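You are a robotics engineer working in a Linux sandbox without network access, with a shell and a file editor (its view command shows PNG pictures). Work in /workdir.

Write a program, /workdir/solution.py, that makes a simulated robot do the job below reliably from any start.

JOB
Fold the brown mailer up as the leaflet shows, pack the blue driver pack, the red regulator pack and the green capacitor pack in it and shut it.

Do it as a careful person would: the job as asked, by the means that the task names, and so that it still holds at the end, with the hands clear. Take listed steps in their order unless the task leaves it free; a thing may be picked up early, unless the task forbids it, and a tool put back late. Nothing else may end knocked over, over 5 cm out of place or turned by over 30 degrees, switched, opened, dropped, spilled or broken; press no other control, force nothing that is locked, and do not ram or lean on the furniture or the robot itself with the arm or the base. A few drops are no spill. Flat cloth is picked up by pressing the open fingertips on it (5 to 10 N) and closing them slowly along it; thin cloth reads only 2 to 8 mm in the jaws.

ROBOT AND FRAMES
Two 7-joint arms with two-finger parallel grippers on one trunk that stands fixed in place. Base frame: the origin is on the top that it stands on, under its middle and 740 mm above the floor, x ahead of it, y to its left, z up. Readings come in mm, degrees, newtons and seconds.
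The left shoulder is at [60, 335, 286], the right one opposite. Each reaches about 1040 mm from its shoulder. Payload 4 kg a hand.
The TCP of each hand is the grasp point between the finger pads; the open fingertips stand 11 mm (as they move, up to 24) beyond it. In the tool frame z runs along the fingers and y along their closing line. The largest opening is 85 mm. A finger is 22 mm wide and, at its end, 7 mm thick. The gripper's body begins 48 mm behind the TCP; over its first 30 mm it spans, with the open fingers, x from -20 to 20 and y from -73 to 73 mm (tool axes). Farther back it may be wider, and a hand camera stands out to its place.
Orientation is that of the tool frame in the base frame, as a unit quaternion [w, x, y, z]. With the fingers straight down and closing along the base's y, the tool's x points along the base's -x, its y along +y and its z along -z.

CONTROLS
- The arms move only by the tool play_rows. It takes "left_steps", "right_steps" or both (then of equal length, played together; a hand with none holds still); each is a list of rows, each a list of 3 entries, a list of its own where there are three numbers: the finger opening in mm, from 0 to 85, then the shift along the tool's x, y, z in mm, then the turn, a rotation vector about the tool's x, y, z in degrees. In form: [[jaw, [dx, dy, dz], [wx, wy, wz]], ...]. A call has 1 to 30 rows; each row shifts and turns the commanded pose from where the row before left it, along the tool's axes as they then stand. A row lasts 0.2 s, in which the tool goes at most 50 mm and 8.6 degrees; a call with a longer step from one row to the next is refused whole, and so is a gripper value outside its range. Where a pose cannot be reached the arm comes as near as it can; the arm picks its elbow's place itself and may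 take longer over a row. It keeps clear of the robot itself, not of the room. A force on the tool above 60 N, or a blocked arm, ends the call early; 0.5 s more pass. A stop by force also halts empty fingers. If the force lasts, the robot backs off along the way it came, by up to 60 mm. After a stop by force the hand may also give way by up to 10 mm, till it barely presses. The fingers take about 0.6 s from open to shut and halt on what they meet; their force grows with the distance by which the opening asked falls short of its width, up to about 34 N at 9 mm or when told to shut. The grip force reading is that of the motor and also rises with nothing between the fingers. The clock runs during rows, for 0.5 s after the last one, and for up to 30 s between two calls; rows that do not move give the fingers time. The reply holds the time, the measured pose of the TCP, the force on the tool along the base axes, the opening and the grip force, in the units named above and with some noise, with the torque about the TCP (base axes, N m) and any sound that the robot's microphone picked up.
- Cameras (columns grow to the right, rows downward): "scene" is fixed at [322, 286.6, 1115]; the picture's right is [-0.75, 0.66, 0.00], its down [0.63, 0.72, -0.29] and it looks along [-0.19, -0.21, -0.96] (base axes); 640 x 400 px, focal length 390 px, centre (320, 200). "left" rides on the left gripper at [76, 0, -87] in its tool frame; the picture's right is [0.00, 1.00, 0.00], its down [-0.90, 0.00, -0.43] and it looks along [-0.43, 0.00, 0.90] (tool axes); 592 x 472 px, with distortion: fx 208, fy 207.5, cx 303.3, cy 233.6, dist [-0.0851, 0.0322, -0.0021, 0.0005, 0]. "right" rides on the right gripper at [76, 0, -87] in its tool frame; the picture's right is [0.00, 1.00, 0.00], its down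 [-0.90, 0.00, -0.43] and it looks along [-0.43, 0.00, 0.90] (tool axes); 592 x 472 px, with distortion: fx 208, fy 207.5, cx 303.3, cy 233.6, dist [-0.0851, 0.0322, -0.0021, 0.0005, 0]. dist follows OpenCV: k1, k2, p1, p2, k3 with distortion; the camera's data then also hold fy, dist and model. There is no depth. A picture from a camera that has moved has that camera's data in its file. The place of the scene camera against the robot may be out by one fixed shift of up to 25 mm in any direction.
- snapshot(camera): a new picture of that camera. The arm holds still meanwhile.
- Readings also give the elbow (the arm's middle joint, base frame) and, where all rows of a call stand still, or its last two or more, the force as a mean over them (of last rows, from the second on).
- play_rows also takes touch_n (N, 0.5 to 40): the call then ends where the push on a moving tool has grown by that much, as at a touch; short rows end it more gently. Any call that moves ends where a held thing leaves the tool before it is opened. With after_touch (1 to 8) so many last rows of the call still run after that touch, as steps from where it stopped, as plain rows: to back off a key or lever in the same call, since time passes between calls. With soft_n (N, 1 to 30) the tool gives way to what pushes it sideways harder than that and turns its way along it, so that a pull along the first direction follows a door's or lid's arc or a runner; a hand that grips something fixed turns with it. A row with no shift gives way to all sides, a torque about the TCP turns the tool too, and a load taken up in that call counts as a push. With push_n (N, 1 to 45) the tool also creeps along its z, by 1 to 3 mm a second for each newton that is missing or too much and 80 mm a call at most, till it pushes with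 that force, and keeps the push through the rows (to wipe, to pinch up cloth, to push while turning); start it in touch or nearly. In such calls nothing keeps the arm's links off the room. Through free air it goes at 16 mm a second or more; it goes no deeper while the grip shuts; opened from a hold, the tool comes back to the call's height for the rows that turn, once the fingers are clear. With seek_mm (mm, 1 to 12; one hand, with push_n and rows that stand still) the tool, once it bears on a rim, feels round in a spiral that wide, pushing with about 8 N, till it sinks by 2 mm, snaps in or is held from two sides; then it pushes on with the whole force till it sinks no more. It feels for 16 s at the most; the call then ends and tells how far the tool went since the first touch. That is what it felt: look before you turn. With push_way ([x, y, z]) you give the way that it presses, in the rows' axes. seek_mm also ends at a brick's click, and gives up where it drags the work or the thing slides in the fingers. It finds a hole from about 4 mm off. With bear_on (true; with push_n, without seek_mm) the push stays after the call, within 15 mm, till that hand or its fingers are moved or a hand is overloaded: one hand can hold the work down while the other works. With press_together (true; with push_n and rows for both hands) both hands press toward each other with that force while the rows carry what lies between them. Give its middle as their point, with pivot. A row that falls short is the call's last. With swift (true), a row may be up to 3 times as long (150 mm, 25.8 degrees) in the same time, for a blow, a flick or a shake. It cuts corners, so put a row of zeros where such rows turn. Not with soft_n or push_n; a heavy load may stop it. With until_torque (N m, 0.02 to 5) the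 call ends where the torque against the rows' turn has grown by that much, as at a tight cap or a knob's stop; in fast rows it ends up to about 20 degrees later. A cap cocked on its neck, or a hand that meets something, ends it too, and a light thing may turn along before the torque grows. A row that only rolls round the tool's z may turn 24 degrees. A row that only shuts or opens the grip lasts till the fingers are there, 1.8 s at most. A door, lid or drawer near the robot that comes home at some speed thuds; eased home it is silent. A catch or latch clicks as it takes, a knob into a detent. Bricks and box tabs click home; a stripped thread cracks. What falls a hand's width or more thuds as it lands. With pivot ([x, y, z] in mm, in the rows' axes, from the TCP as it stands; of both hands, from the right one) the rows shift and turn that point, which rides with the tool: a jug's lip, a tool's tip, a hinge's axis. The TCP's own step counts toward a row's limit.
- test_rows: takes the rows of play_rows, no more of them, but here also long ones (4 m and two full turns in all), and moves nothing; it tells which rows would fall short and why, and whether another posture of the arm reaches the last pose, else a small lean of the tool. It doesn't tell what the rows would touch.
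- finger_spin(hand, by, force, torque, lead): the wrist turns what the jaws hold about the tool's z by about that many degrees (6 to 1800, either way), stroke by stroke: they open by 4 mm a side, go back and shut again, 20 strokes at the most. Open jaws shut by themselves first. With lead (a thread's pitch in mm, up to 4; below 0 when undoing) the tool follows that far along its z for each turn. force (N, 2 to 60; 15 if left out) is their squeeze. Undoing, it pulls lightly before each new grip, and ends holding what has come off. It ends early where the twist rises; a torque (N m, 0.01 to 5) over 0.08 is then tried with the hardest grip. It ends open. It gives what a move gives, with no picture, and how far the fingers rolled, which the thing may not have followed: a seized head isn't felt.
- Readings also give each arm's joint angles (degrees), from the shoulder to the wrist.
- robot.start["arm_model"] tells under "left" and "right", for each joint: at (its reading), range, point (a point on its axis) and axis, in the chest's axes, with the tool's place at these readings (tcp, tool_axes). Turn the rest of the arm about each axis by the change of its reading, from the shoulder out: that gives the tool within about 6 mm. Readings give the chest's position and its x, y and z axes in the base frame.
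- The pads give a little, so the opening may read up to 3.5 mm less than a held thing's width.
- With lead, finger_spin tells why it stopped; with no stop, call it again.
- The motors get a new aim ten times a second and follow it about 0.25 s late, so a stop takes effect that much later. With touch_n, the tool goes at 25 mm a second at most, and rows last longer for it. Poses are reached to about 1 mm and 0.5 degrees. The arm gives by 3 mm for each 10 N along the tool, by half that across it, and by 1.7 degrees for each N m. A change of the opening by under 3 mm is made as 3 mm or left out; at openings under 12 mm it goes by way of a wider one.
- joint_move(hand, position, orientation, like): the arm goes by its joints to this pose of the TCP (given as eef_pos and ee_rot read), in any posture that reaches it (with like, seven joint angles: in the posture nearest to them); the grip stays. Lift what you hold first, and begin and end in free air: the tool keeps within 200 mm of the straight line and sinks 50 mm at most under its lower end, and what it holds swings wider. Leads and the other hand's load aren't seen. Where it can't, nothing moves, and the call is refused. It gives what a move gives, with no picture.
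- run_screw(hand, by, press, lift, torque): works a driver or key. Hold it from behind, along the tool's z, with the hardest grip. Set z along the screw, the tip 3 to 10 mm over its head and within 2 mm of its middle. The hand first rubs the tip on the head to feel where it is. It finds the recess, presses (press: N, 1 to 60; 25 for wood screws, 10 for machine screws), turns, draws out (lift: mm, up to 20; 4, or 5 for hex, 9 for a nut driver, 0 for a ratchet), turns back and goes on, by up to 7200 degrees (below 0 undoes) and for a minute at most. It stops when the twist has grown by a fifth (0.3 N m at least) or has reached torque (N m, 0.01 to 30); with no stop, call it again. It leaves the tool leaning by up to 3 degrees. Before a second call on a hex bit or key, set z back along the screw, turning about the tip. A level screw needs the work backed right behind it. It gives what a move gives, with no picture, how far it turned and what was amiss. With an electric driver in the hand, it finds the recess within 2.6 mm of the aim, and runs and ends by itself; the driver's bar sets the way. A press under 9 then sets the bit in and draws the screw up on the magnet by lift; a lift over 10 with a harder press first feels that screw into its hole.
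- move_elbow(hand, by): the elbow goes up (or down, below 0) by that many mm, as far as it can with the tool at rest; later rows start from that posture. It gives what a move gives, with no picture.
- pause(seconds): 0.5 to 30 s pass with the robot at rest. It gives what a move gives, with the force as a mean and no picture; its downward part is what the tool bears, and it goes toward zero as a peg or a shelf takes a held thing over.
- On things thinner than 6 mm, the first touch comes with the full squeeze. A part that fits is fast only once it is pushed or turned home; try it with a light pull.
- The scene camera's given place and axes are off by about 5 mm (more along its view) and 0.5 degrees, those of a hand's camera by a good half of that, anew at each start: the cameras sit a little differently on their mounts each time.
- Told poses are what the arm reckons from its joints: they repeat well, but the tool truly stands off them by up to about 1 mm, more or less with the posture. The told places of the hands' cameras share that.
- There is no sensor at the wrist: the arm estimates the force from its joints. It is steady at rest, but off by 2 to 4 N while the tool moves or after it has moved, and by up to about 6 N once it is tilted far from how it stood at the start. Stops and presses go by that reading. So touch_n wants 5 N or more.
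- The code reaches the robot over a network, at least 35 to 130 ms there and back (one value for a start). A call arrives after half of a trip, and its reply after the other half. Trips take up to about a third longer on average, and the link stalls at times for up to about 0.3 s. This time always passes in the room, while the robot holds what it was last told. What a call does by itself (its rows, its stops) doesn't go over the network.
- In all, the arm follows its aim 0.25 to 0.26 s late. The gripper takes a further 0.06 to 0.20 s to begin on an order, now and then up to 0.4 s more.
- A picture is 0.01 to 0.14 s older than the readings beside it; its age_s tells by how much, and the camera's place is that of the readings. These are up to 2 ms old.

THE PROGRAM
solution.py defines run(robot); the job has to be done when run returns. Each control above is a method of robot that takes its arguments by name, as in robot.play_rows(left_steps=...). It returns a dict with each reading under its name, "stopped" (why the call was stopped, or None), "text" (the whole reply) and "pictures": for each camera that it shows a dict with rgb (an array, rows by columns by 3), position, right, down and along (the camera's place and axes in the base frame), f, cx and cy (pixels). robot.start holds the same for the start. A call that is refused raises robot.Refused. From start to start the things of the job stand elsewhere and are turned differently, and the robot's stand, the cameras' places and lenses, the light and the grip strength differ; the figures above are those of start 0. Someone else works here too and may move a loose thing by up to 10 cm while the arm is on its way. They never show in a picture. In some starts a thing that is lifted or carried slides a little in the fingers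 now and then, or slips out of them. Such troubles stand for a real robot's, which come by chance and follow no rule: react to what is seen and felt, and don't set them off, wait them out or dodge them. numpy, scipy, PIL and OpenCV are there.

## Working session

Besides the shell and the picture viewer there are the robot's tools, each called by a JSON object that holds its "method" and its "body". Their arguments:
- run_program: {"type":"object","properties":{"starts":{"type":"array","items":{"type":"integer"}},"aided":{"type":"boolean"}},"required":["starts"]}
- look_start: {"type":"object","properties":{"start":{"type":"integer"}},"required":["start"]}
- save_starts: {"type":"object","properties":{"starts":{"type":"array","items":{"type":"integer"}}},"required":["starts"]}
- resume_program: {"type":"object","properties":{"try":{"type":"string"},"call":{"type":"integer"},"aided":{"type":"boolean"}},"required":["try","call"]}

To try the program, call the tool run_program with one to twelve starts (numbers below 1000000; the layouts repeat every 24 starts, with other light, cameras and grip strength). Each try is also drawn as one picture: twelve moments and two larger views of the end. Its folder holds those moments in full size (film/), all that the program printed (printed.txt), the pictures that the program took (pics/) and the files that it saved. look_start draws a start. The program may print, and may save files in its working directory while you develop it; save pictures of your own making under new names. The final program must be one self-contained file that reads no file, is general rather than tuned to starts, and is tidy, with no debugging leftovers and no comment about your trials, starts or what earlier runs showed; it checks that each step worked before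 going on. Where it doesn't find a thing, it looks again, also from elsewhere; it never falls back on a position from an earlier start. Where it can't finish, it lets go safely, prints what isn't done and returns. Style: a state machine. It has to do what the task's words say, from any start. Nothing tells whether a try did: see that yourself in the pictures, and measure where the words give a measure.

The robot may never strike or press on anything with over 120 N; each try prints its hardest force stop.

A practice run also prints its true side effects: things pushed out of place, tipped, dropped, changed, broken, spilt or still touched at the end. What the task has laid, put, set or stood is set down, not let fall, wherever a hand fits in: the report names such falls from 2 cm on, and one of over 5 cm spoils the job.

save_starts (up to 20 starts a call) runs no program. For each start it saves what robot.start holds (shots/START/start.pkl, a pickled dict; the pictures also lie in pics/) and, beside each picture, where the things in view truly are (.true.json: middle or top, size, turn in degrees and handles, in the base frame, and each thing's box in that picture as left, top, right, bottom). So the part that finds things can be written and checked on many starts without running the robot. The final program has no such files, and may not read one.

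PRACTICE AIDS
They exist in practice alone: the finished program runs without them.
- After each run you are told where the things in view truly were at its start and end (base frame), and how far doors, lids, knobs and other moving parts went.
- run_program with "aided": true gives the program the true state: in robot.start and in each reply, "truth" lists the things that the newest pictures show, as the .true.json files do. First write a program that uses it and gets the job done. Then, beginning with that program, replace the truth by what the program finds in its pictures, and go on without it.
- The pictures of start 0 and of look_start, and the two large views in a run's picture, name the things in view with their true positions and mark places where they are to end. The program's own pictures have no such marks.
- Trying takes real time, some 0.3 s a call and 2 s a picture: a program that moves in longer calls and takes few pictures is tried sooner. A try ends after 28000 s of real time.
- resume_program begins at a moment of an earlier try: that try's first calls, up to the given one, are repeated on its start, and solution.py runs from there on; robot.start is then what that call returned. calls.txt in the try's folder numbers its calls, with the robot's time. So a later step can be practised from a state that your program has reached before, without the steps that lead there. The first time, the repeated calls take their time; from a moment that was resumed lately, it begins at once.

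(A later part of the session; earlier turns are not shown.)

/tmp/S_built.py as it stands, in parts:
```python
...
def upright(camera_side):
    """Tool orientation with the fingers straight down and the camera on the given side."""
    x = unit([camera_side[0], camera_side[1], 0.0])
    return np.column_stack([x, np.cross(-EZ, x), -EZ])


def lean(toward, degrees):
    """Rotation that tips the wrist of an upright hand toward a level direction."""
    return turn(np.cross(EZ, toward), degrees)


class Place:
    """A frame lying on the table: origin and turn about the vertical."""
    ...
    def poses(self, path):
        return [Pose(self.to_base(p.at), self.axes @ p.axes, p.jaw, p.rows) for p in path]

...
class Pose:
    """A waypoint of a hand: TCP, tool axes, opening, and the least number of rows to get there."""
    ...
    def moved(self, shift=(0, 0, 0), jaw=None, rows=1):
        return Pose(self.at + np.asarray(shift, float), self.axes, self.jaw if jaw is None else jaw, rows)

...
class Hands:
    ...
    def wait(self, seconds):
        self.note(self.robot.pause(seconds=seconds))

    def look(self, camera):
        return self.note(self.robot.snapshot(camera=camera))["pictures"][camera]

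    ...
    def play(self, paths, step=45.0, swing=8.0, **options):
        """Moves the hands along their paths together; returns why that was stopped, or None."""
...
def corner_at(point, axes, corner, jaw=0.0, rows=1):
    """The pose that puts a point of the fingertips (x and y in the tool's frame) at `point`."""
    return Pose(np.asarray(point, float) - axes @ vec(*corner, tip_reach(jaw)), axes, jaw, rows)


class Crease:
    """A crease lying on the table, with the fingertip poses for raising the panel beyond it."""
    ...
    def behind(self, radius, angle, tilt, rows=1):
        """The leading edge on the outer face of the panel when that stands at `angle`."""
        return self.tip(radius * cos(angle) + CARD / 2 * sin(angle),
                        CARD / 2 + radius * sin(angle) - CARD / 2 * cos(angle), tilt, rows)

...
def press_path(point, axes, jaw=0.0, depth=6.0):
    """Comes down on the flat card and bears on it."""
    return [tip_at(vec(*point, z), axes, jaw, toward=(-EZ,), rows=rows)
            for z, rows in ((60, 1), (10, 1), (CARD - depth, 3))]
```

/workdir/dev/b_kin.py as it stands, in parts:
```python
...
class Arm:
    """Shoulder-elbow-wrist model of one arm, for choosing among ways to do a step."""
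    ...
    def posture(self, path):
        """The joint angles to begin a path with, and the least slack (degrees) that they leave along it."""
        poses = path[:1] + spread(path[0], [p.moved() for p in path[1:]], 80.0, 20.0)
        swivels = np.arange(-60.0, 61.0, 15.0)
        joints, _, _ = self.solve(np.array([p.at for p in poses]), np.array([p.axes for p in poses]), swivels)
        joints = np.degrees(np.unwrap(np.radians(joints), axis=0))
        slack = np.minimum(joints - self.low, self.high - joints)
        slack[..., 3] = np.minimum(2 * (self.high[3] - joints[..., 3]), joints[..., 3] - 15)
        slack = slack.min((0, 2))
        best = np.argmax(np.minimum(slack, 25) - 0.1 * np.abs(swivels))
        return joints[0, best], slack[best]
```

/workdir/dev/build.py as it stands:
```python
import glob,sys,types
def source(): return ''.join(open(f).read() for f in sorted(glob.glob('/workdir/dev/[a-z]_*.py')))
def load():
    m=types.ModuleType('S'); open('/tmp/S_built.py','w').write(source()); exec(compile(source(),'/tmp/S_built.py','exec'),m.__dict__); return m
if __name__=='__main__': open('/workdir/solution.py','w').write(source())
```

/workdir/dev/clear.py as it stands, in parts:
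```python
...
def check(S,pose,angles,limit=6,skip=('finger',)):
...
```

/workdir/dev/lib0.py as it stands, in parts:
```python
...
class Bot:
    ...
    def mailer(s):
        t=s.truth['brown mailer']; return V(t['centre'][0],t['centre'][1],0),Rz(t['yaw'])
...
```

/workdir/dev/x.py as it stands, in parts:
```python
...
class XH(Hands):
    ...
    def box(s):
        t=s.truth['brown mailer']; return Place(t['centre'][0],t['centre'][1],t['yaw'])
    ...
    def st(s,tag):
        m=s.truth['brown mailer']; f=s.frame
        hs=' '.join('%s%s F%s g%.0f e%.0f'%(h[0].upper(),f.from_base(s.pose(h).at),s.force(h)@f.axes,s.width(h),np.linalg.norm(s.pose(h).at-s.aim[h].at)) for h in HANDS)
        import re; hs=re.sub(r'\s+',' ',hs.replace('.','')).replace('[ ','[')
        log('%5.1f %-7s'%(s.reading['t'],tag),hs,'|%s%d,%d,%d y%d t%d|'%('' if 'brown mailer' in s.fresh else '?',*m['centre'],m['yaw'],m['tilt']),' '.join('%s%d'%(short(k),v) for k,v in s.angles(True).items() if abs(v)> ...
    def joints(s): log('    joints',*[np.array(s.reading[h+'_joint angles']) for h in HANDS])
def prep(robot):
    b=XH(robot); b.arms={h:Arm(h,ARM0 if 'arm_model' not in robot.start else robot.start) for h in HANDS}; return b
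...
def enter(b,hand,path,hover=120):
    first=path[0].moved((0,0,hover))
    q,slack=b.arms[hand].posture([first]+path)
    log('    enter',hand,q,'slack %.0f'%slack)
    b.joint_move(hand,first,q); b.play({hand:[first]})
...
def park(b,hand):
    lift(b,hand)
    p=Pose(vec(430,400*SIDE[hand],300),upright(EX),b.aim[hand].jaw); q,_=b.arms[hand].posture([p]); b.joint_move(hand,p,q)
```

View /workdir/runs/013_start17/film.png

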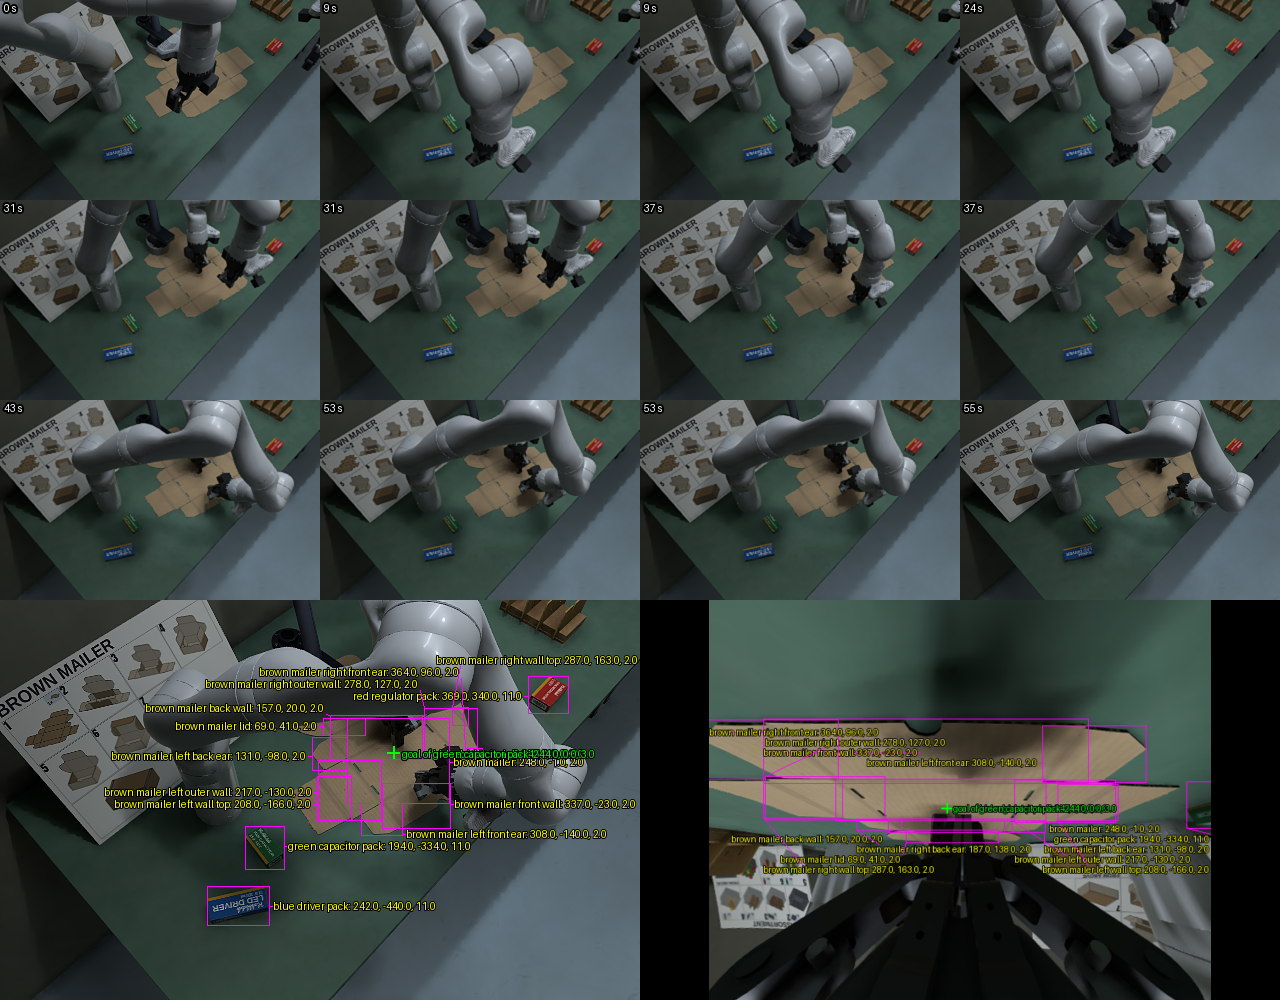

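```bash
cd /workdir; cat runs/013_start17/calls.txt | head -12; cat runs/00[567]_start15/log.txt | cut -c1-170 | head -40
```

```text
1 1.4 s play_rows
2 2.2 s play_rows
3 9.1 s joint_move
4 24.3 s joint_move
5 25.1 s play_rows
6 27.3 s play_rows
7 31.3 s joint_move
8 32.1 s play_rows
9 32.2 s snapshot
10 34.7 s play_rows
11 35.7 s play_rows
12 36.7 s play_rows
  3.2 a          L[162.3   0.4 220.9] F[-0.1 -0.4 -2.5] g0 R[ -69.6 -150.3  174.5] F[-1.7  2.   0.2] g0 | ([326.0, -115.0, 2.0], 73.0, 0)  
dict_keys(['stopped', 'text', 't', 'left_eef_pos', 'left_ee_rot', 'left_wrist_force', 'left_moment', 'left_grip_width', 'left_grasp_force', 'left_joint angles', 'left_elb
  4.8 a          L[81.3 10.4 40.9] F[-1.8 -0.4 -1.6] g0 R[ -69.9 -150.5  174.6] F[-2.1  0.6  1.2] g0 | ([326.0, -115.0, 2.0], 73.0, 0)  
  6.4 touch      L[81.8 10.4 25.6] F[-0.9  0.8  1.3] g0 R[ -70.  -150.6  174.6] F[-1.9  0.9  1.2] g0 | ([326.0, -115.0, 2.0], 73.0, 0)  stopped in row 1 (left hand): the 
  7.9 a          L[81.8 10.4 25.7] F[-1.5  0.9  0.7] g0 R[ -70.7 -146.    39.8] F[ 0.6  0.5 -0.4] g0 | ([326.0, -115.0, 2.0], 73.0, 0)  
  9.7 touch      L[81.9 10.3 25.8] F[-1.9  0.5 -0.1] g0 R[ -70.5 -145.9   24. ] F[-1.2  0.7  0.7] g0 | ([326.0, -115.0, 2.0], 73.0, 0)  stopped in row 1 (right hand): the
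t: 9.7
left_eef_pos: [340.1, -33.7, 25.8]
left_ee_rot: [-0.038, 0.143, 0.955, -0.256]
left_wrist_force: [-1.0, -1.7, -0.1]
left_moment: [0.23, -0.3, 0.0]
left_grip_width: 0.0
left_grasp_force: 15.5
left_joint angles: [5.6, 52.7, -41.3, 116.7, 14.5, 10.8, 151.6]
left_elbow: [391.0, 305.0, 544.0]
right_eef_pos: [444.9, -225.1, 24.0]
right_ee_rot: [0.0, 0.146, 0.989, -0.001]
right_wrist_force: [-1.0, -0.9, 0.7]
right_moment: [0.09, -0.05, 0.1]
right_grip_width: 0.0
right_grasp_force: 17.3
right_joint angles: [52.2, 51.1, 57.1, 117.0, -60.5, 48.5, -155.4]
right_elbow: [268.9, -72.9, 546.1]
right joints allow a turn about the tool's z of: [30.0, -360.0]
chest position: [0.1, -0.2, 285.6]
chest axes: [[1.0, 0.0, 0.0], [0.0, 1.0, 0.0], [0.0, 0.0, 1.0]]
stopped in row 1 (right hand): the force on the tool changed by as much as was asked; the commanded pose now lies on the row's line, as far along as the tool got
 10.5 a          L[81.9 10.3 25.8] F[-2.   0.4 -0.3] g0 R[ -69.4 -144.5   24.6] F[-0.2  1.2 -2.1] g0 | ([326.0, -115.0, 2.0], 73.0, 0)  
 11.2 y-139      L[81.9 10.3 25.8] F[-1.9  0.5 -0.3] g0 R[ -70.1 -139.2   25.2] F[-0.9  1.9 -1.1] g0 | ([326.0, -115.0, 2.0], 73.0, 0)  
 11.9 y-137      L[81.9 10.3 25.9] F[-1.9  0.4 -0.5] g0 R[ -69.4 -136.7   24.6] F[-0.8  0.7 -0.9] g0 | ([326.0, -115.0, 2.0], 73.0, 0)  
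 12.7 y-135      L[81.9 10.4 25.9] F[-2.   0.7 -0.3] g0 R[ -70.4 -135.1   24.8] F[-0.6  0.6 -0.9] g0 | ([325.0, -115.0, 2.0], 73.0, 0)  
 13.4 y-133      L[81.9 10.3 25.8] F[-1.9  0.5 -0.3] g0 R[ -69.6 -132.4   24.5] F[ 1.  -0.5 -1.3] g0 | ([323.0, -114.0, 2.0], 72.0, 0)  
 14.2 a5         L[81.9 10.3 25.8] F[-2.   0.4 -0.2] g0 R[ -69.7 -132.4   29.9] F[-0.9  3.  -1. ] g0 | ([323.0, -114.0, 2.0], 72.0, 0)  
 14.9 a10        L[81.9 10.3 25.8] F[-2.   0.3 -0.3] g0 R[ -69.8 -132.6   36. ] F[ 0.3  2.2 -3.8] g0 | ([323.0, -114.0, 2.0], 72.0, 0)  
 15.7 a20        L[81.9 10.3 25.8] F[-2.1  0.3 -0.2] g0 R[ -69.6 -129.2   46.6] F[-0.7  2.8 -2. ] g0 | ([323.0, -114.0, 2.0], 72.0, 0)  
 16.4 a30        L[81.9 10.3 25.8] F[-2.   0.3 -0.3] g0 R[ -70.1 -124.4   55.6] F[-0.6  0.6 -0.5] g0 | ([323.0, -114.0, 2.0], 72.0, 0)  
  4.2 a          L[81.6 30.1 40.7] F[-0.1 -1.  -1.6] g0 R[ -70.1 -145.8   39.8] F[ 0.5  2.  -1.7] g0 | ([326.0, -115.0, 2.0], 73.0, 0) 
  off left 4.1 : 0.0
right_grasp_force: 16.8
right_joint angles: [53.6, 49.6, 59.2, 116.6, -58.1, 50.3, -157.2]
```

```bash
cd /workdir; cat > solution.py <<'E'
import sys; sys.path.insert(0,'/workdir/dev')
from x import *
def run(robot):
    b=prep(robot); b.look('right'); B=b.frame=b.box()
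    c=Crease((-25,-59),(0,-1))
    P=lambda *a:b.play({'right':B.poses(list(a))})
    for over,floor in((4,-2),(7,-0.5),(7,-2.5),(10,-1)):
        P(c.tip(77,30,0),c.tip(77,8,0),c.tip(77,floor,0,2)); b.st('down')
        P(c.tip(67-over,floor,0,3)); b.st('o%d'%over)
        for z in(4,8,12,16):
            P(c.tip(np.sqrt(67**2-z*z)-over,z,0)); b.st(' z%d'%z)
        P(c.tip(77,16,0))
E

```

```text
(no output)
```

{"method": "resume_program", "body": {"try": "013_start17", "call": 8, "aided": true}}

```text
start 17: the program ran to its end; ended at 60 s after 29 calls; force stops 0; side effects: spares box is still touched; picture: runs/014_start17/film.png
truly, at the start (base frame, mm): brown mailer middle [248.0, -1.0, 2.0], turned 77.0 degrees; blue driver pack middle [242.0, -440.0, 11.0], turned -122.0 degrees; brown mailer inside top [244.0, 0.0, 3.0], turned 77.0 degrees; red regulator pack middle [369.0, 340.0, 11.0], turned -89.0 degrees; green capacitor pack middle [194.0, -334.0, 11.0], turned -9.0 degrees; brown mailer right front ear middle [365.0, 96.0, 2.0], turned to -0.0 degrees (shut 90.0, open 0.0); brown mailer left front ear middle [309.0, -140.0, 2.0], turned to -0.0 degrees (shut 90.0, open 0.0); brown mailer left inner wall middle [201.0, -201.0, 2.0], turned to 0.0 degrees (shut 90.0, open 0.0); brown mailer left wall top middle [209.0, -165.0, 2.0], turned to 0.0 degrees (shut 90.0, open 0.0); brown mailer front wall middle [338.0, -22.0, 2.0], turned to 0.0 degrees (shut 90.0, open 0.0); brown mailer left outer wall middle [218.0, -130.0, 2.0], turned to -0.0 degrees (shut 90.0, open 0.0); brown mailer right wall top middle [287.0, 163.0, 2.0], turned to 0.0 degrees (shut 90.0, open 0.0); brown mailer right outer wall middle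 [278.0, 127.0, 2.0], turned to -0.0 degrees (shut 90.0, open 0.0); brown mailer right inner wall middle [295.0, 199.0, 2.0], turned to 0.0 degrees (shut 90.0, open 0.0); brown mailer left back ear middle [131.0, -98.0, 2.0], turned to 0.0 degrees (shut 90.0, open 0.0)
truly, at the end (base frame, mm): brown mailer middle [243.0, -2.0, 2.0], turned 75.0 degrees; blue driver pack middle [242.0, -440.0, 11.0], turned -122.0 degrees; brown mailer inside top [240.0, -1.0, 3.0], turned 75.0 degrees; red regulator pack middle [369.0, 340.0, 11.0], turned -89.0 degrees; green capacitor pack middle [194.0, -334.0, 11.0], turned -9.0 degrees; brown mailer back wall middle [154.0, 22.0, 2.0], turned to 0.0 degrees (shut 90.0, open 0.0); brown mailer front wall middle [332.0, -26.0, 2.0], turned to 0.0 degrees (shut 90.0, open 0.0); brown mailer left front ear middle [300.0, -143.0, 2.0], turned to 0.0 degrees (shut 90.0, open 0.0); brown mailer right back ear middle [187.0, 139.0, 2.0], turned to 0.0 degrees (shut 90.0, open 0.0); brown mailer right outer wall middle [278.0, 126.0, 2.0], turned to 0.0 degrees (shut 90.0, open 0.0); brown mailer left back ear middle [124.0, -95.0, 2.0], turned to 0.0 degrees (shut 90.0, open 0.0); brown mailer left outer wall middle [209.0, -129.0, 2.0], turned to 0.0 degrees (shut 90.0, open 0.0); brown mailer lid middle [66.0, 46.0, 2.0], turned to -0.0 degrees (shut 90.0, open 0.0); brown mailer right front ear middle [363.0, 92.0, 2.0], turned to 0.0 degrees (shut 90.0, open 0.0); brown mailer right wall top middle [287.0, 161.0, 2.0], turned to -0.0 degrees (shut 90.0, open 0.0); brown mailer left wall top middle [199.0, -165.0, 2.0], turned to -0.0 degrees (shut 90.0, open 0.0)
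truly, parts that move: brown mailer right front ear turns from 90 (shut) to 0 (open) degrees: -0 at the start, -0 to -0 on the way, 0 at the end; brown mailer left front ear turns from 90 (shut) to 0 (open) degrees: -0 at the start, -0 to -0 on the way, 0 at the end; brown mailer left inner wall turns from 90 (shut) to 0 (open) degrees: 0 at the start, 0 to 0 on the way, 0 at the end; brown mailer left wall top turns from 90 (shut) to 0 (open) degrees: 0 at the start, 0 to 0 on the way, -0 at the end; brown mailer front wall turns from 90 (shut) to 0 (open) degrees: 0 at the start, 0 to 12.9 on the way, 0 at the end; brown mailer left outer wall turns from 90 (shut) to 0 (open) degrees: -0 at the start, -0 to -0 on the way, 0 at the end; brown mailer right wall top turns from 90 (shut) to 0 (open) degrees: 0 at the start, 0 to 0 on the way, -0 at the end; brown mailer right outer wall turns from 90 (shut) to 0 (open) degrees: -0 at the start, -0 to 0.1 on the way, 0 at the end
```

```bash
cd /workdir; cat $(ls -d runs/*|tail -1)/log.txt
```

```text
 34.0 down    L[10 36 26] F[3 0 13] g0 e0 R[-25 -147 24] F[-1 1 6] g0 e2 |248,-1,2 y77 t0| 
 35.3 o4      L[10 36 26] F[3 0 13] g0 e0 R[-23 -136 24] F[0 -5 4] g0 e4 |248,-1,2 y77 t0| 
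 36.1  z4     L[9 36 26] F[3 0 16] g0 e0 R[-24 -135 27] F[0 -4 -1] g0 e3 |247,-1,2 y76 t0| F2
 36.9  z8     L[9 37 26] F[3 0 16] g0 e0 R[-24 -135 31] F[0 -4 -1] g0 e3 |247,-1,2 y76 t0| F6
 37.7  z12    L[9 37 26] F[3 1 16] g0 e1 R[-25 -134 35] F[1 -5 -2] g0 e2 |247,-1,2 y76 t0| F8
 38.7  z16    L[10 37 26] F[3 1 16] g0 e1 R[-24 -131 40] F[1 -0 1] g0 e1 |247,-1,2 y76 t0| 
 41.0 down    L[10 37 26] F[3 1 16] g0 e1 R[-25 -147 24] F[-0 0 2] g0 e0 |247,-1,2 y76 t0| 
 42.2 o7      L[9 37 26] F[3 1 16] g0 e1 R[-25 -134 24] F[-1 -7 -0] g0 e4 |246,-1,2 y76 t0| 
 43.0  z4     L[9 37 26] F[3 1 16] g0 e1 R[-25 -134 27] F[-2 -7 -2] g0 e4 |246,-1,2 y76 t0| F2
 43.8  z8     L[9 37 26] F[3 1 16] g0 e1 R[-25 -134 31] F[-1 -7 -2] g0 e4 |246,-1,2 y76 t0| F6
 44.6  z12    L[9 37 26] F[3 2 16] g0 e1 R[-25 -133 35] F[-1 -7 -2] g0 e4 |246,-1,2 y76 t0| F9
 45.4  z16    L[9 37 27] F[3 2 16] g0 e1 R[-26 -132 39] F[-2 -8 -2] g0 e4 |246,-1,2 y76 t0| F12
 47.7 down    L[9 37 27] F[3 2 16] g0 e1 R[-24 -147 24] F[0 0 6] g0 e2 |246,-1,2 y76 t0| 
 48.9 o7      L[9 37 27] F[3 2 16] g0 e1 R[-24 -134 24] F[1 -7 5] g0 e5 |246,-1,2 y76 t0| 
 49.7  z4     L[9 38 27] F[2 3 16] g0 e2 R[-25 -133 28] F[0 -6 -0] g0 e3 |245,-2,2 y76 t0| F3
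 50.5  z8     L[9 38 27] F[2 3 16] g0 e2 R[-25 -133 32] F[1 -6 -0] g0 e3 |245,-2,2 y76 t0| F6
 51.3  z12    L[9 38 27] F[2 3 16] g0 e2 R[-25 -132 35] F[0 -7 -1] g0 e3 |245,-2,2 y76 t0| F9
 52.1  z16    L[9 38 27] F[2 3 16] g0 e2 R[-25 -131 39] F[0 -7 -2] g0 e4 |245,-2,2 y76 t0| F11
 54.4 down    L[9 38 27] F[2 3 16] g0 e2 R[-25 -146 24] F[1 -0 4] g0 e1 |245,-2,2 y76 t0| 
 55.6 o10     L[9 38 27] F[2 3 16] g0 e2 R[-25 -133 24] F[1 -10 1] g0 e6 |245,-2,2 y75 t0| 
 56.4  z4     L[9 38 26] F[2 3 16] g0 e2 R[-25 -132 28] F[0 -10 -1] g0 e5 |244,-2,2 y75 t0| F3
 57.2  z8     L[9 38 26] F[2 3 16] g0 e2 R[-25 -131 32] F[-0 -9 -2] g0 e5 |244,-2,2 y75 t0| F6
 58.0  z12    L[9 38 26] F[2 4 15] g0 e2 R[-26 -130 36] F[0 -9 -2] g0 e4 |243,-2,2 y75 t0| F10
 58.9  z16    L[9 38 26] F[2 4 15] g0 e2 R[-26 -129 39] F[-0 -8 -2] g0 e4 |243,-2,2 y75 t0| F12
```

```bash
cd /workdir; cat > solution.py <<'E'
import sys; sys.path.insert(0,'/workdir/dev')
from x import *
def run(robot):
    b=prep(robot); b.look('right'); B=b.frame=b.box()
    b.play({'left':[b.aim['left'].moved((0,0,-8))]})
    c=Crease((-25,-59),(0,-1))
    P=lambda *a:b.play({'right':B.poses(list(a))})
    P(c.tip(77,30,0),c.tip(77,8,0),c.tip(77,-1,0,2),c.tip(59,-1,0,3)); b.st('catch')
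    P(*[c.behind(59,a,0) for a in(5,12,20,28,36,45)]); b.st('up')
    b.wait(2); b.st('held')
    P(c.behind(80,45,0),c.tip(85,20,25)); b.st('off')
    P(c.tip(80,9,25),c.tip(62,9,25)); b.st('under')
    fold=[c.behind(52,a,25 if a<30 else 35) for a in(20,30,45,60,75,90,105,120,130,139)]
    P(*fold[:5]); b.st('75')
    P(*fold[5:]); b.st('139')
    b.wait(7); b.st('held'); b.joints()
    P(*fold[::-1][:6]); b.st('back')
E

```

```text
(no output)
```

{"method": "resume_program", "body": {"try": "013_start17", "call": 8, "aided": true}}

```text
start 17: the program ran to its end; ended at 56 s after 11 calls; force stops 0; side effects: spares box is still touched; picture: runs/015_start17/film.png
truly, at the start (base frame, mm): brown mailer middle [248.0, -1.0, 2.0], turned 77.0 degrees; blue driver pack middle [242.0, -440.0, 11.0], turned -122.0 degrees; brown mailer inside top [244.0, 0.0, 3.0], turned 77.0 degrees; red regulator pack middle [369.0, 340.0, 11.0], turned -89.0 degrees; green capacitor pack middle [194.0, -334.0, 11.0], turned -9.0 degrees; brown mailer right front ear middle [365.0, 96.0, 2.0], turned to -0.0 degrees (shut 90.0, open 0.0); brown mailer left front ear middle [309.0, -140.0, 2.0], turned to -0.0 degrees (shut 90.0, open 0.0); brown mailer left inner wall middle [201.0, -201.0, 2.0], turned to 0.0 degrees (shut 90.0, open 0.0); brown mailer left wall top middle [209.0, -165.0, 2.0], turned to 0.0 degrees (shut 90.0, open 0.0); brown mailer front wall middle [338.0, -22.0, 2.0], turned to 0.0 degrees (shut 90.0, open 0.0); brown mailer left outer wall middle [218.0, -130.0, 2.0], turned to -0.0 degrees (shut 90.0, open 0.0); brown mailer right wall top middle [287.0, 163.0, 2.0], turned to 0.0 degrees (shut 90.0, open 0.0);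 brown mailer right outer wall middle [278.0, 127.0, 2.0], turned to -0.0 degrees (shut 90.0, open 0.0); brown mailer right inner wall middle [295.0, 199.0, 2.0], turned to 0.0 degrees (shut 90.0, open 0.0); brown mailer left back ear middle [131.0, -98.0, 2.0], turned to 0.0 degrees (shut 90.0, open 0.0)
truly, at the end (base frame, mm): brown mailer middle [248.0, -1.0, 2.0], turned 77.0 degrees; blue driver pack middle [242.0, -440.0, 11.0], turned -122.0 degrees; brown mailer inside top [244.0, 0.0, 3.0], turned 77.0 degrees; red regulator pack middle [369.0, 340.0, 11.0], turned -89.0 degrees; green capacitor pack middle [194.0, -334.0, 11.0], turned -9.0 degrees; brown mailer front wall middle [311.0, -16.0, 34.0], turned to 80.1 degrees (shut 90.0, open 0.0); brown mailer back wall middle [158.0, 20.0, 2.0], turned to 0.0 degrees (shut 90.0, open 0.0); brown mailer left front ear middle [283.0, -134.0, 33.0], turned to -1.1 degrees (shut 90.0, open 0.0); brown mailer right back ear middle [187.0, 138.0, 2.0], turned to 0.0 degrees (shut 90.0, open 0.0); brown mailer right outer wall middle [278.0, 127.0, 2.0], turned to 0.0 degrees (shut 90.0, open 0.0); brown mailer left back ear middle [131.0, -98.0, 2.0], turned to 0.0 degrees (shut 90.0, open 0.0); brown mailer left outer wall middle [217.0, -130.0, 2.0], turned to 0.0 degrees (shut 90.0, open 0.0); brown mailer lid middle [69.0, 41.0, 2.0], turned to -0.0 degrees (shut 90.0, open 0.0); brown mailer right front ear middle [339.0, 102.0, 33.0], turned to -1.1 degrees (shut 90.0, open 0.0); brown mailer right wall top middle [287.0, 163.0, 2.0], turned to -0.0 degrees (shut 90.0, open 0.0); brown mailer right lid wing middle [95.0, 150.0, 2.0], turned to 0.0 degrees (shut 90.0, open 0.0)
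truly, parts that move: brown mailer right front ear turns from 90 (shut) to 0 (open) degrees: -0 at the start, -3.6 to -0 on the way, -1.1 at the end; brown mailer left front ear turns from 90 (shut) to 0 (open) degrees: -0 at the start, -3.6 to -0 on the way, -1.1 at the end; brown mailer left inner wall turns from 90 (shut) to 0 (open) degrees: 0 at the start, 0 to 0 on the way, 0 at the end; brown mailer left wall top turns from 90 (shut) to 0 (open) degrees: 0 at the start, 0 to 0 on the way, -0 at the end; brown mailer front wall turns from 90 (shut) to 0 (open) degrees: 0 at the start, 0 to 136.4 on the way, 80.1 at the end; brown mailer left outer wall turns from 90 (shut) to 0 (open) degrees: -0 at the start, -0 to -0 on the way, 0 at the end; brown mailer right wall top turns from 90 (shut) to 0 (open) degrees: 0 at the start, 0 to 0 on the way, -0 at the end; brown mailer right outer wall turns from 90 (shut) to 0 (open) degrees: -0 at the start, -0 to -0 on the way, 0 at the end
```

```bash
cd /workdir; cat $(ls -d runs/*|tail -1)/log.txt; tail -1 $(ls -d runs/*|tail -1)/calls.txt
```

```text
 35.5 catch   L[9 36 26] F[7 1 35] g0 e8 R[-24 -136 24] F[-0 -12 2] g0 e7 |248,-1,2 y77 t0| 
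 37.3 up      L[9 36 26] F[6 2 36] g0 e8 R[-25 -119 69] F[-0 -11 4] g0 e7 |248,-1,2 y77 t0| F41
 39.9 held    L[9 36 26] F[6 2 36] g0 e8 R[-25 -119 69] F[-0 -10 4] g0 e7 |248,-1,2 y77 t0| F41
 41.7 off     L[9 36 26] F[6 3 36] g0 e8 R[-25 -164 36] F[-0 1 0] g0 e1 |248,-1,2 y77 t0| F18
 42.7 under   L[9 36 26] F[6 3 36] g0 e8 R[-24 -142 26] F[0 -1 3] g0 e1 |248,-1,2 y77 t0| F18
 44.5 75      L[9 36 26] F[6 2 36] g0 e8 R[-25 -98 64] F[0 -3 -2] g0 e2 |248,-1,2 y77 t0| F71
 46.1 139     L[9 36 26] F[6 2 36] g0 e8 R[-24 -45 52] F[-1 -3 6] g0 e2 |248,-1,2 y77 t0| F135 fe--1 fe+-1
 53.8 held    L[9 36 26] F[6 2 36] g0 e8 R[-24 -44 51] F[-1 -2 5] g0 e2 |248,-1,2 y77 t0| F136 fe--3 fe+-3
    joints [  95.   36.   26.  134.  -26.    5. -126.] [ 23.  48. -15. 101. -18.  57. -35.]
 55.6 back    L[9 36 26] F[6 2 36] g0 e8 R[-25 -97 64] F[1 0 -0] g0 e1 |248,-1,2 y77 t0| F80 fe--1 fe+-1
19 55.6 s play_rows
```

```bash
cd /workdir; sed -i 's/np.arange(-60.0, 61.0, 15.0)/np.arange(-30.0, 31.0, 15.0)/' dev/b_kin.py
cat > /tmp/c1.py <<'E'
import sys; sys.path.insert(0,'/workdir/dev')
from x import *; import clear
arms={h:Arm(h,ARM0) for h in HANDS}
c=Crease((0,59),(0,1)); f=Crease((0,241),(0,1))
def sidelean(path,deg):
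    out=[]
    for p in path:
        tip=p.at+p.axes@vec(-11,0,24); R=lean(EX,deg)@p.axes
        out.append(Pose(tip-R@vec(-11,0,24),R,0))
    return out
flap=[f.tip(72,30,0),f.tip(54,-1,0),f.behind(54,45,0)]
back=[c.behind(*a) for a in((228,2.3,25),(222,15,30),(218,30,40),(214,45,50),(205,60,58),(150,63,58),(100,65,57),(55,70,55),(52,85,50),(52,100,45),(52,115,40),(52,128,35),(52,138,30))]
for B in(Place(240,-190,0),Place(240,-160,-10),Place(240,-130,-20),Place(200,-100,-30)):
    print(B,'flap',arms['left'].posture(B.poses(flap)),[('%.0f'%arms['left'].posture(B.poses(sidelean(back,s)))[1]) for s in(0,10,20)])
    for fw,sd in((20,20),(20,30),(25,30)):
        h=press_path((0,-25),lean(EX,sd)@lean(-EY,fw)@upright(-EY),depth=10)
        print('  ',fw,sd,arms['right'].posture(B.poses(h)),clear.check(S,h[-1],{'front':80}),[clear.check(S,h[-1],{'front':80,'back':a})[2:] for a in (110,120)])
E
python3 /tmp/c1.py
```

```text
(240.0, -190.0, 0.0 deg) flap (array([  47.,   25.,    0.,  139.,   -0.,   16., -137.]), np.float64(12.369594136957176)) ['-17', '-6', '3']
   20 20 (array([  0.,  27.,  -0., 135., -31.,  42., -66.]), np.float64(16.067540739825063)) ['finger/bottom -4', 'link/front -4', 'link/front ear+1 0'] [['link/front ear+1 0'], ['box/lid -5', 'body/flap 4', 'wrist/flap -8', 'box/flap 5', 'link/front ear+1 0']]
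   20 30 (array([  0.,  34.,  -0., 127., -26.,  52., -74.]), np.float64(34.17785135211611)) ['finger/bottom -4', 'link/front -4', 'body/front 3', 'link/front ear+1 -4'] [['body/front 3', 'link/front ear+1 -4'], ['body/front 3', 'box/lid -2', 'wrist/flap -4', 'link/front ear+1 -4', 'box/wing+1 4']]
   25 30 (array([ -4.,  35.,  -0., 128., -29.,  52., -67.]), np.float64(32.511706830181424)) ['finger/bottom -4', 'link/front -4', 'body/front 4', 'link/front ear+1 -4'] [['body/front 4', 'link/front ear+1 -4'], ['body/front 4', 'link/front ear+1 -4']]
(240.0, -160.0, -10.0 deg) flap (array([  36.,   27.,    0.,  134.,    0.,   19., -116.]), np.float64(21.33263146598904)) ['7', '18', '29']
   20 20 (array([  3.,  26.,  -0., 140., -42.,  37., -68.]), np.float64(6.818640686791582)) ['finger/bottom -4', 'link/front -4', 'link/front ear+1 0'] [['link/front ear+1 0'], ['box/lid -5', 'body/flap 4', 'wrist/flap -8', 'box/flap 5', 'link/front ear+1 0']]
   20 30 (array([  1.,  32.,  -0., 132., -35.,  47., -75.]), np.float64(24.44491898059573)) ['finger/bottom -4', 'link/front -4', 'body/front 3', 'link/front ear+1 -4'] [['body/front 3', 'link/front ear+1 -4'], ['body/front 3', 'box/lid -2', 'wrist/flap -4', 'link/front ear+1 -4', 'box/wing+1 4']]
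   25 30 (array([ -4.,  34.,  -0., 134., -40.,  47., -67.]), np.float64(20.96600240440307)) ['finger/bottom -4', 'link/front -4', 'body/front 4', 'link/front ear+1 -4'] [['body/front 4', 'link/front ear+1 -4'], ['body/front 4', 'link/front ear+1 -4']]
(240.0, -130.0, -20.0 deg) flap (array([ 28.,  29.,   0., 128.,   0.,  23., -98.]), np.float64(33.929461409938654)) ['31', '42', '44']
   20 20 (array([  8.,  24.,  -0., 144., -57.,  33., -67.]), np.float64(-2.843291768925951)) ['finger/bottom -4', 'link/front -4', 'link/front ear+1 0'] [['link/front ear+1 0'], ['box/lid -5', 'body/flap 4', 'wrist/flap -8', 'box/flap 5', 'link/front ear+1 0']]
   20 30 (array([  3.,  31.,  -0., 137., -48.,  42., -74.]), np.float64(13.46077513025864)) ['finger/bottom -4', 'link/front -4', 'body/front 3', 'link/front ear+1 -4'] [['body/front 3', 'link/front ear+1 -4'], ['body/front 3', 'box/lid -2', 'wrist/flap -4', 'link/front ear+1 -4', 'box/wing+1 4']]
   25 30 (array([ -2.,  32.,  -0., 140., -54.,  42., -63.]), np.float64(8.099609404606895)) ['finger/bottom -4', 'link/front -4', 'body/front 4', 'link/front ear+1 -4'] [['body/front 4', 'link/front ear+1 -4'], ['body/front 4', 'link/front ear+1 -4']]
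(200.0, -100.0, -30.0 deg) flap (array([ 26.,  30.,   0., 126.,   0.,  24., -86.]), np.float64(35.190669433574584)) ['34', '43', '39']
   20 20 (array([ 19.,  22.,  -0., 155., -92.,  28., -51.]), np.float64(-26.860140379229506)) ['finger/bottom -4', 'link/front -4', 'link/front ear+1 0'] [['link/front ear+1 0'], ['box/lid -5', 'body/flap 4', 'wrist/flap -8', 'box/flap 5', 'link/front ear+1 0']]
   20 30 (array([  9.,  29.,  -0., 150., -74.,  36., -60.]), np.float64(-12.921020120267258)) ['finger/bottom -4', 'link/front -4', 'body/front 3', 'link/front ear+1 -4'] [['body/front 3', 'link/front ear+1 -4'], ['body/front 3', 'box/lid -2', 'wrist/flap -4', 'link/front ear+1 -4', 'box/wing+1 4']]
   25 30 (array([  3.,  32.,  -0., 154., -85.,  37., -43.]), np.float64(-20.68616550198533)) ['finger/bottom -4', 'link/front -4', 'body/front 4', 'link/front ear+1 -4'] [['body/front 4', 'link/front ear+1 -4'], ['body/front 4', 'link/front ear+1 -4']]
```

```bash
cd /workdir; cat >> dev/x.py <<'E'
def blend(A,B,n):
    return [Place(A.x+(B.x-A.x)*t,A.y+(B.y-A.y)*t,A.yaw+(B.yaw-A.yaw)*t) for t in np.linspace(0,1,n+1)[1:]]
def pinch_front(x=0,cam=1,tilt=0,z=14):
    R=lean(EX*cam,tilt)@upright(EX*cam)
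    p=corner_at((x,-59,z),R,(0,0),0)
    return [p.back(75,jaw=45).moved((0,-6,0)),p.moved((0,-3,0),jaw=45),p.moved(jaw=45),p.moved(jaw=0,rows=4)]
def drag(b,hand,A,B,g):
    b.play({hand:[P.poses([g])[0] for P in blend(A,B,12)]},step=25,swing=7)
E
cat > solution.py <<'E'
import sys; sys.path.insert(0,'/workdir/dev')
from x import *
def run(robot):
    b=prep(robot); b.look('right'); A=b.frame=b.box()
    for h in HANDS: b.aim[h]=b.aim[h].moved(jaw=0)
    b.play({'left':[b.aim['left'].back(150)],'right':[b.aim['right'].back(120)]})
    b.play({'left':[Pose(vec(330,250,300),b.aim['left'].axes,0)]})
    park(b,'left')
    g=pinch_front(0,1)
    B=Place(215,10,-48)
    enter(b,'right',A.poses(g)+[P.poses(g[-1:])[0] for P in blend(A,B,4)],hover=40); b.joints()
    b.play({'right':A.poses(g)}); b.st('pinch'); b.look('scene')
    drag(b,'right',A,B,g[-1]); b.frame=B; b.st('dragged'); b.joints()
    b.play({'right':B.poses([g[-1].moved(jaw=45,rows=3),g[0]])}); b.look('scene'); b.st('free')
    B=b.frame=b.box()
    hold=B.poses(press_path((0,-15),lean(-EY,20)@upright(-EY),depth=10))
    enter(b,'right',hold,hover=70); b.play({'right':hold}); b.st('hold'); b.joints()
    f=Crease((0,241),(0,1)); c=Crease((0,59),(0,1))
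    P=lambda *a:b.play({'left':B.poses(list(a))})
    enter(b,'left',B.poses([f.tip(72,30,0),c.behind(205,60,58),c.behind(52,138,30)]),hover=60); b.look('left'); b.look('scene')
    P(f.tip(72,8,0),f.tip(72,-1,0,2),f.tip(54,-1,0,3)); b.st('catch')
    P(*[f.behind(54,a,0) for a in(5,12,20,28,36,45)]); b.st('up')
    b.wait(2); b.st('held')
    P(f.behind(75,45,0),f.tip(80,20,25)); b.st('off')
    P(f.tip(75,9,25),f.tip(52,9,25)); b.st('under')
    for a in((228,8,27),(222,15,30),(218,30,40),(214,45,50),(205,60,58),(150,63,58),(100,65,57),(55,70,55),(52,85,50),(52,100,45),(52,115,40),(52,128,35),(52,138,30)):
        P(c.behind(*a)); b.st('%d/%d'%a[:2])
    b.wait(7); b.st('held'); b.joints()
    P(*[c.behind(*a) for a in((52,115,40),(52,100,45),(52,85,50),(55,60,55))]); b.look('scene'); b.st('back')
E

```

```text
(no output)
```

{"method": "resume_program", "body": {"try": "015_start17", "call": 19, "aided": true}}

```text
start 17: the program ran to its end; ended at 141 s after 41 calls; force stops 1, the hardest at 60 N; side effects: spares box is still touched; picture: runs/016_start17/film.png
truly, at the start (base frame, mm): brown mailer middle [248.0, -1.0, 2.0], turned 77.0 degrees; blue driver pack middle [242.0, -440.0, 11.0], turned -122.0 degrees; brown mailer inside top [244.0, 0.0, 3.0], turned 77.0 degrees; red regulator pack middle [369.0, 340.0, 11.0], turned -89.0 degrees; green capacitor pack middle [194.0, -334.0, 11.0], turned -9.0 degrees; brown mailer right front ear middle [365.0, 96.0, 2.0], turned to -0.0 degrees (shut 90.0, open 0.0); brown mailer left front ear middle [309.0, -140.0, 2.0], turned to -0.0 degrees (shut 90.0, open 0.0); brown mailer left inner wall middle [201.0, -201.0, 2.0], turned to 0.0 degrees (shut 90.0, open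 0.0); brown mailer left wall top middle [209.0, -165.0, 2.0], turned to 0.0 degrees (shut 90.0, open 0.0); brown mailer front wall middle [338.0, -22.0, 2.0], turned to 0.0 degrees (shut 90.0, open 0.0); brown mailer left outer wall middle [218.0, -130.0, 2.0], turned to -0.0 degrees (shut 90.0, open 0.0); brown mailer right wall top middle [287.0, 163.0, 2.0], turned to 0.0 degrees (shut 90.0, open 0.0); brown mailer right outer wall middle [278.0, 127.0, 2.0], turned to -0.0 degrees (shut 90.0, open 0.0); brown mailer right inner wall middle [295.0, 199.0, 2.0], turned to 0.0 degrees (shut 90.0, open 0.0); brown mailer left back ear middle [131.0, -98.0, 2.0], turned to 0.0 degrees (shut 90.0, open 0.0)
truly, at the end (base frame, mm): brown mailer middle [205.0, 3.0, 2.0], turned -48.0 degrees; blue driver pack middle [242.0, -440.0, 11.0], turned -122.0 degrees; brown mailer inside top [208.0, 6.0, 3.0], turned -48.0 degrees; red regulator pack middle [369.0, 340.0, 11.0], turned -89.0 degrees; green capacitor pack middle [194.0, -334.0, 11.0], turned -9.0 degrees; brown mailer front wall middle [157.0, -41.0, 34.0], turned to 79.5 degrees (shut 90.0, open 0.0); brown mailer back wall middle [273.0, 65.0, 2.0], turned to -0.0 degrees (shut 90.0, open 0.0); brown mailer lid middle [340.0, 127.0, 2.0], turned to 0.2 degrees (shut 90.0, open 0.0); brown mailer left front ear middle [75.0, 49.0, 33.0], turned to -1.1 degrees (shut 90.0, open 0.0); brown mailer left outer wall middle [116.0, 100.0, 2.0], turned to 0.3 degrees (shut 90.0, open 0.0); brown mailer right front ear middle [238.0, -131.0, 33.0], turned to -1.1 degrees (shut 90.0, open 0.0); brown mailer right lid wing middle [416.0, 44.0, 2.0], turned to 0.3 degrees (shut 90.0, open 0.0); brown mailer right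 back ear middle [354.0, -25.0, 2.0], turned to 0.3 degrees (shut 90.0, open 0.0); brown mailer left lid wing middle [265.0, 210.0, 2.0], turned to 0.1 degrees (shut 90.0, open 0.0); brown mailer left back ear middle [190.0, 154.0, 2.0], turned to 0.1 degrees (shut 90.0, open 0.0); brown mailer right outer wall middle [294.0, -94.0, 2.0], turned to 0.3 degrees (shut 90.0, open 0.0)
truly, parts that move: brown mailer right front ear turns from 90 (shut) to 0 (open) degrees: -0 at the start, -3.6 to -0 on the way, -1.1 at the end; brown mailer left front ear turns from 90 (shut) to 0 (open) degrees: -0 at the start, -3.6 to -0 on the way, -1.1 at the end; brown mailer left inner wall turns from 90 (shut) to 0 (open) degrees: 0 at the start, 0 to 0 on the way, 0 at the end; brown mailer left wall top turns from 90 (shut) to 0 (open) degrees: 0 at the start, 0 to 0 on the way, -0 at the end; brown mailer front wall turns from 90 (shut) to 0 (open) degrees: 0 at the start, 0 to 136.4 on the way, 79.5 at the end; brown mailer left outer wall turns from 90 (shut) to 0 (open) degrees: -0 at the start, -0 to 0.4 on the way, 0.3 at the end; brown mailer right wall top turns from 90 (shut) to 0 (open) degrees: 0 at the start, -0.1 to 0 on the way, -0.1 at the end; brown mailer right outer wall turns from 90 (shut) to 0 (open) degrees: -0 at the start, -0 to 0.3 on the way, 0.3 at the end
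```

```bash
cd /workdir; cat $(ls -d runs/*|tail -1)/log.txt; tail -1 $(ls -d runs/*|tail -1)/calls.txt
```

```text
    enter right [ 51.  24.  -0. 108.  -0.  48.  26.] slack 29
    joints [-10.  10.   1.  96.   0.  73.  11.] [ 49.  24.  -3. 108.   1.  48.  24.]
 77.7 pinch   L[432 -87 300] F[0 1 -0] g0 e0 R[1 -59 38] F[1 0 1] g3 e1 |248,-2,2 y77 t0| F89 fe--1 fe+-1
 88.6 dragged L[-146 421 300] F[-1 -1 -0] g0 e0 R[0 -59 37] F[0 2 1] g3 e1 |214,11,2 y-48 t0| F89 fe--1 fe+-1
    joints [-10.  10.   1.  96.   0.  73.  11.] [ 93.  34.  32. 131. -43.  25. -74.]
 90.8 free    L[-146 421 300] F[-1 -1 -0] g0 e0 R[1 -66 113] F[-0 -0 0] g45 e1 |214,12,2 y-48 t0| F80 fe--1 fe+-1
    enter right [ 77.  10.  -0. 133.  31.  23. 118.] slack 7
105.3 hold    L[-144 420 300] F[-1 -1 -0] g0 e0 R[-1 -24 28] F[1 -3 26] g0 e9 |214,12,2 y-48 t0| F80 fe--1 fe+-1
    joints [-10.  10.   1.  96.   0.  73.  11.] [105.  39.  39. 142.  45. -17. 100.]
    enter left [ 14.  28.   0. 110.   0.  42. -56.] slack 28
112.6 catch   L[0 313 24] F[-3 9 2] g0 e7 R[-1 -24 28] F[1 -3 26] g0 e9 |214,12,2 y-48 t0| F80 fe--1 fe+-1
   stopped: stopped in row 6 (right hand): the force on the tool passed its limit at 60 N (the readings are from after the stop); the commanded pose is now the me
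114.5 up      L[1 306 60] F[-2 -1 0] g0 e0 R[-1 -25 29] F[0 -0 3] g0 e10 |205,3,2 y-48 t0| F79 T0 fe--1 fe+-1
117.1 held    L[2 306 60] F[-2 -1 0] g0 e0 R[-1 -25 29] F[1 1 1] g0 e10 |205,3,2 y-48 t0| F79 T0 fe--1 fe+-1
118.7 off     L[1 342 37] F[-1 0 0] g0 e1 R[-1 -24 29] F[1 0 0] g0 e10 |205,3,2 y-48 t0| F79 T0 fe--1 fe+-1
119.8 under   L[0 313 26] F[-1 2 3] g0 e0 R[-1 -25 29] F[0 1 1] g0 e10 |205,3,2 y-48 t0| F79 T0 fe--1 fe+-1
120.6 228/8   L[0 306 48] F[0 -0 0] g0 e1 R[-1 -24 29] F[1 1 1] g0 e10 |205,3,2 y-48 t0| F79 T0 fe--1 fe+-1
121.4 222/15  L[0 296 73] F[-0 -1 1] g0 e1 R[-1 -25 29] F[1 1 1] g0 e10 |205,3,2 y-48 t0| F79 T0 fe--1 fe+-1
122.4 218/30  L[0 273 121] F[1 1 3] g0 e1 R[-1 -25 29] F[1 0 1] g0 e10 |205,3,2 y-48 t0| F79 T0 fe--1 fe+-1
123.4 214/45  L[0 238 159] F[2 1 2] g0 e1 R[-1 -25 29] F[1 1 1] g0 e10 |205,3,2 y-48 t0| F79 T0 fe--1 fe+-1
124.4 205/60  L[-0 189 182] F[2 -0 1] g0 e1 R[-1 -25 29] F[1 1 1] g0 e10 |205,3,2 y-48 t0| F79 fe--1 fe+-1
125.6 150/63  L[-1 155 138] F[1 -0 3] g0 e1 R[-1 -25 29] F[1 0 1] g0 e10 |205,3,2 y-48 t0| F79 T0 fe--1 fe+-1
126.6 100/65  L[-0 129 95] F[1 -0 4] g0 e1 R[-1 -25 29] F[1 0 1] g0 e10 |205,3,2 y-48 t0| F79 T0 fe--1 fe+-1
127.4 55/70   L[-0 106 58] F[1 1 6] g0 e1 R[-1 -24 29] F[1 0 0] g0 e10 |205,3,2 y-48 t0| F79 fe--1 fe+-1
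128.2 52/85   L[-0 91 60] F[-0 1 2] g0 e1 R[-1 -25 29] F[1 0 1] g0 e10 |205,3,2 y-48 t0| F79 fe--1 fe+-1
129.1 52/100  L[-0 77 62] F[2 0 1] g0 e1 R[-1 -25 29] F[1 0 1] g0 e10 |205,3,2 y-48 t0| F79 fe--1 fe+-1
129.9 52/115  L[-0 63 61] F[0 1 2] g0 e1 R[-1 -24 29] F[1 0 0] g0 e10 |205,3,2 y-48 t0| F79 fe--1 fe+-1
130.7 52/128  L[-0 51 58] F[-1 1 2] g0 e1 R[-1 -24 29] F[1 0 1] g0 e10 |205,3,2 y-48 t0| F79 fe--1 fe+-1
131.5 52/138  L[-0 43 53] F[0 -1 2] g0 e1 R[-1 -24 29] F[1 0 0] g0 e10 |205,3,2 y-48 t0| F79 fe--1 fe+-1
139.1 held    L[-0 43 54] F[1 -1 2] g0 e1 R[-1 -24 29] F[1 0 1] g0 e10 |205,3,2 y-48 t0| F79 fe--1 fe+-1
    joints [ 17.  40. -19. 124. -34.  31. -44.] [105.  39.  38. 142.  45. -17.  99.]
140.7 back    L[0 114 53] F[1 1 4] g0 e1 R[-1 -24 29] F[1 1 0] g0 e10 |205,3,2 y-48 t0| F79 fe--1 fe+-1
60 140.8 s snapshot
```

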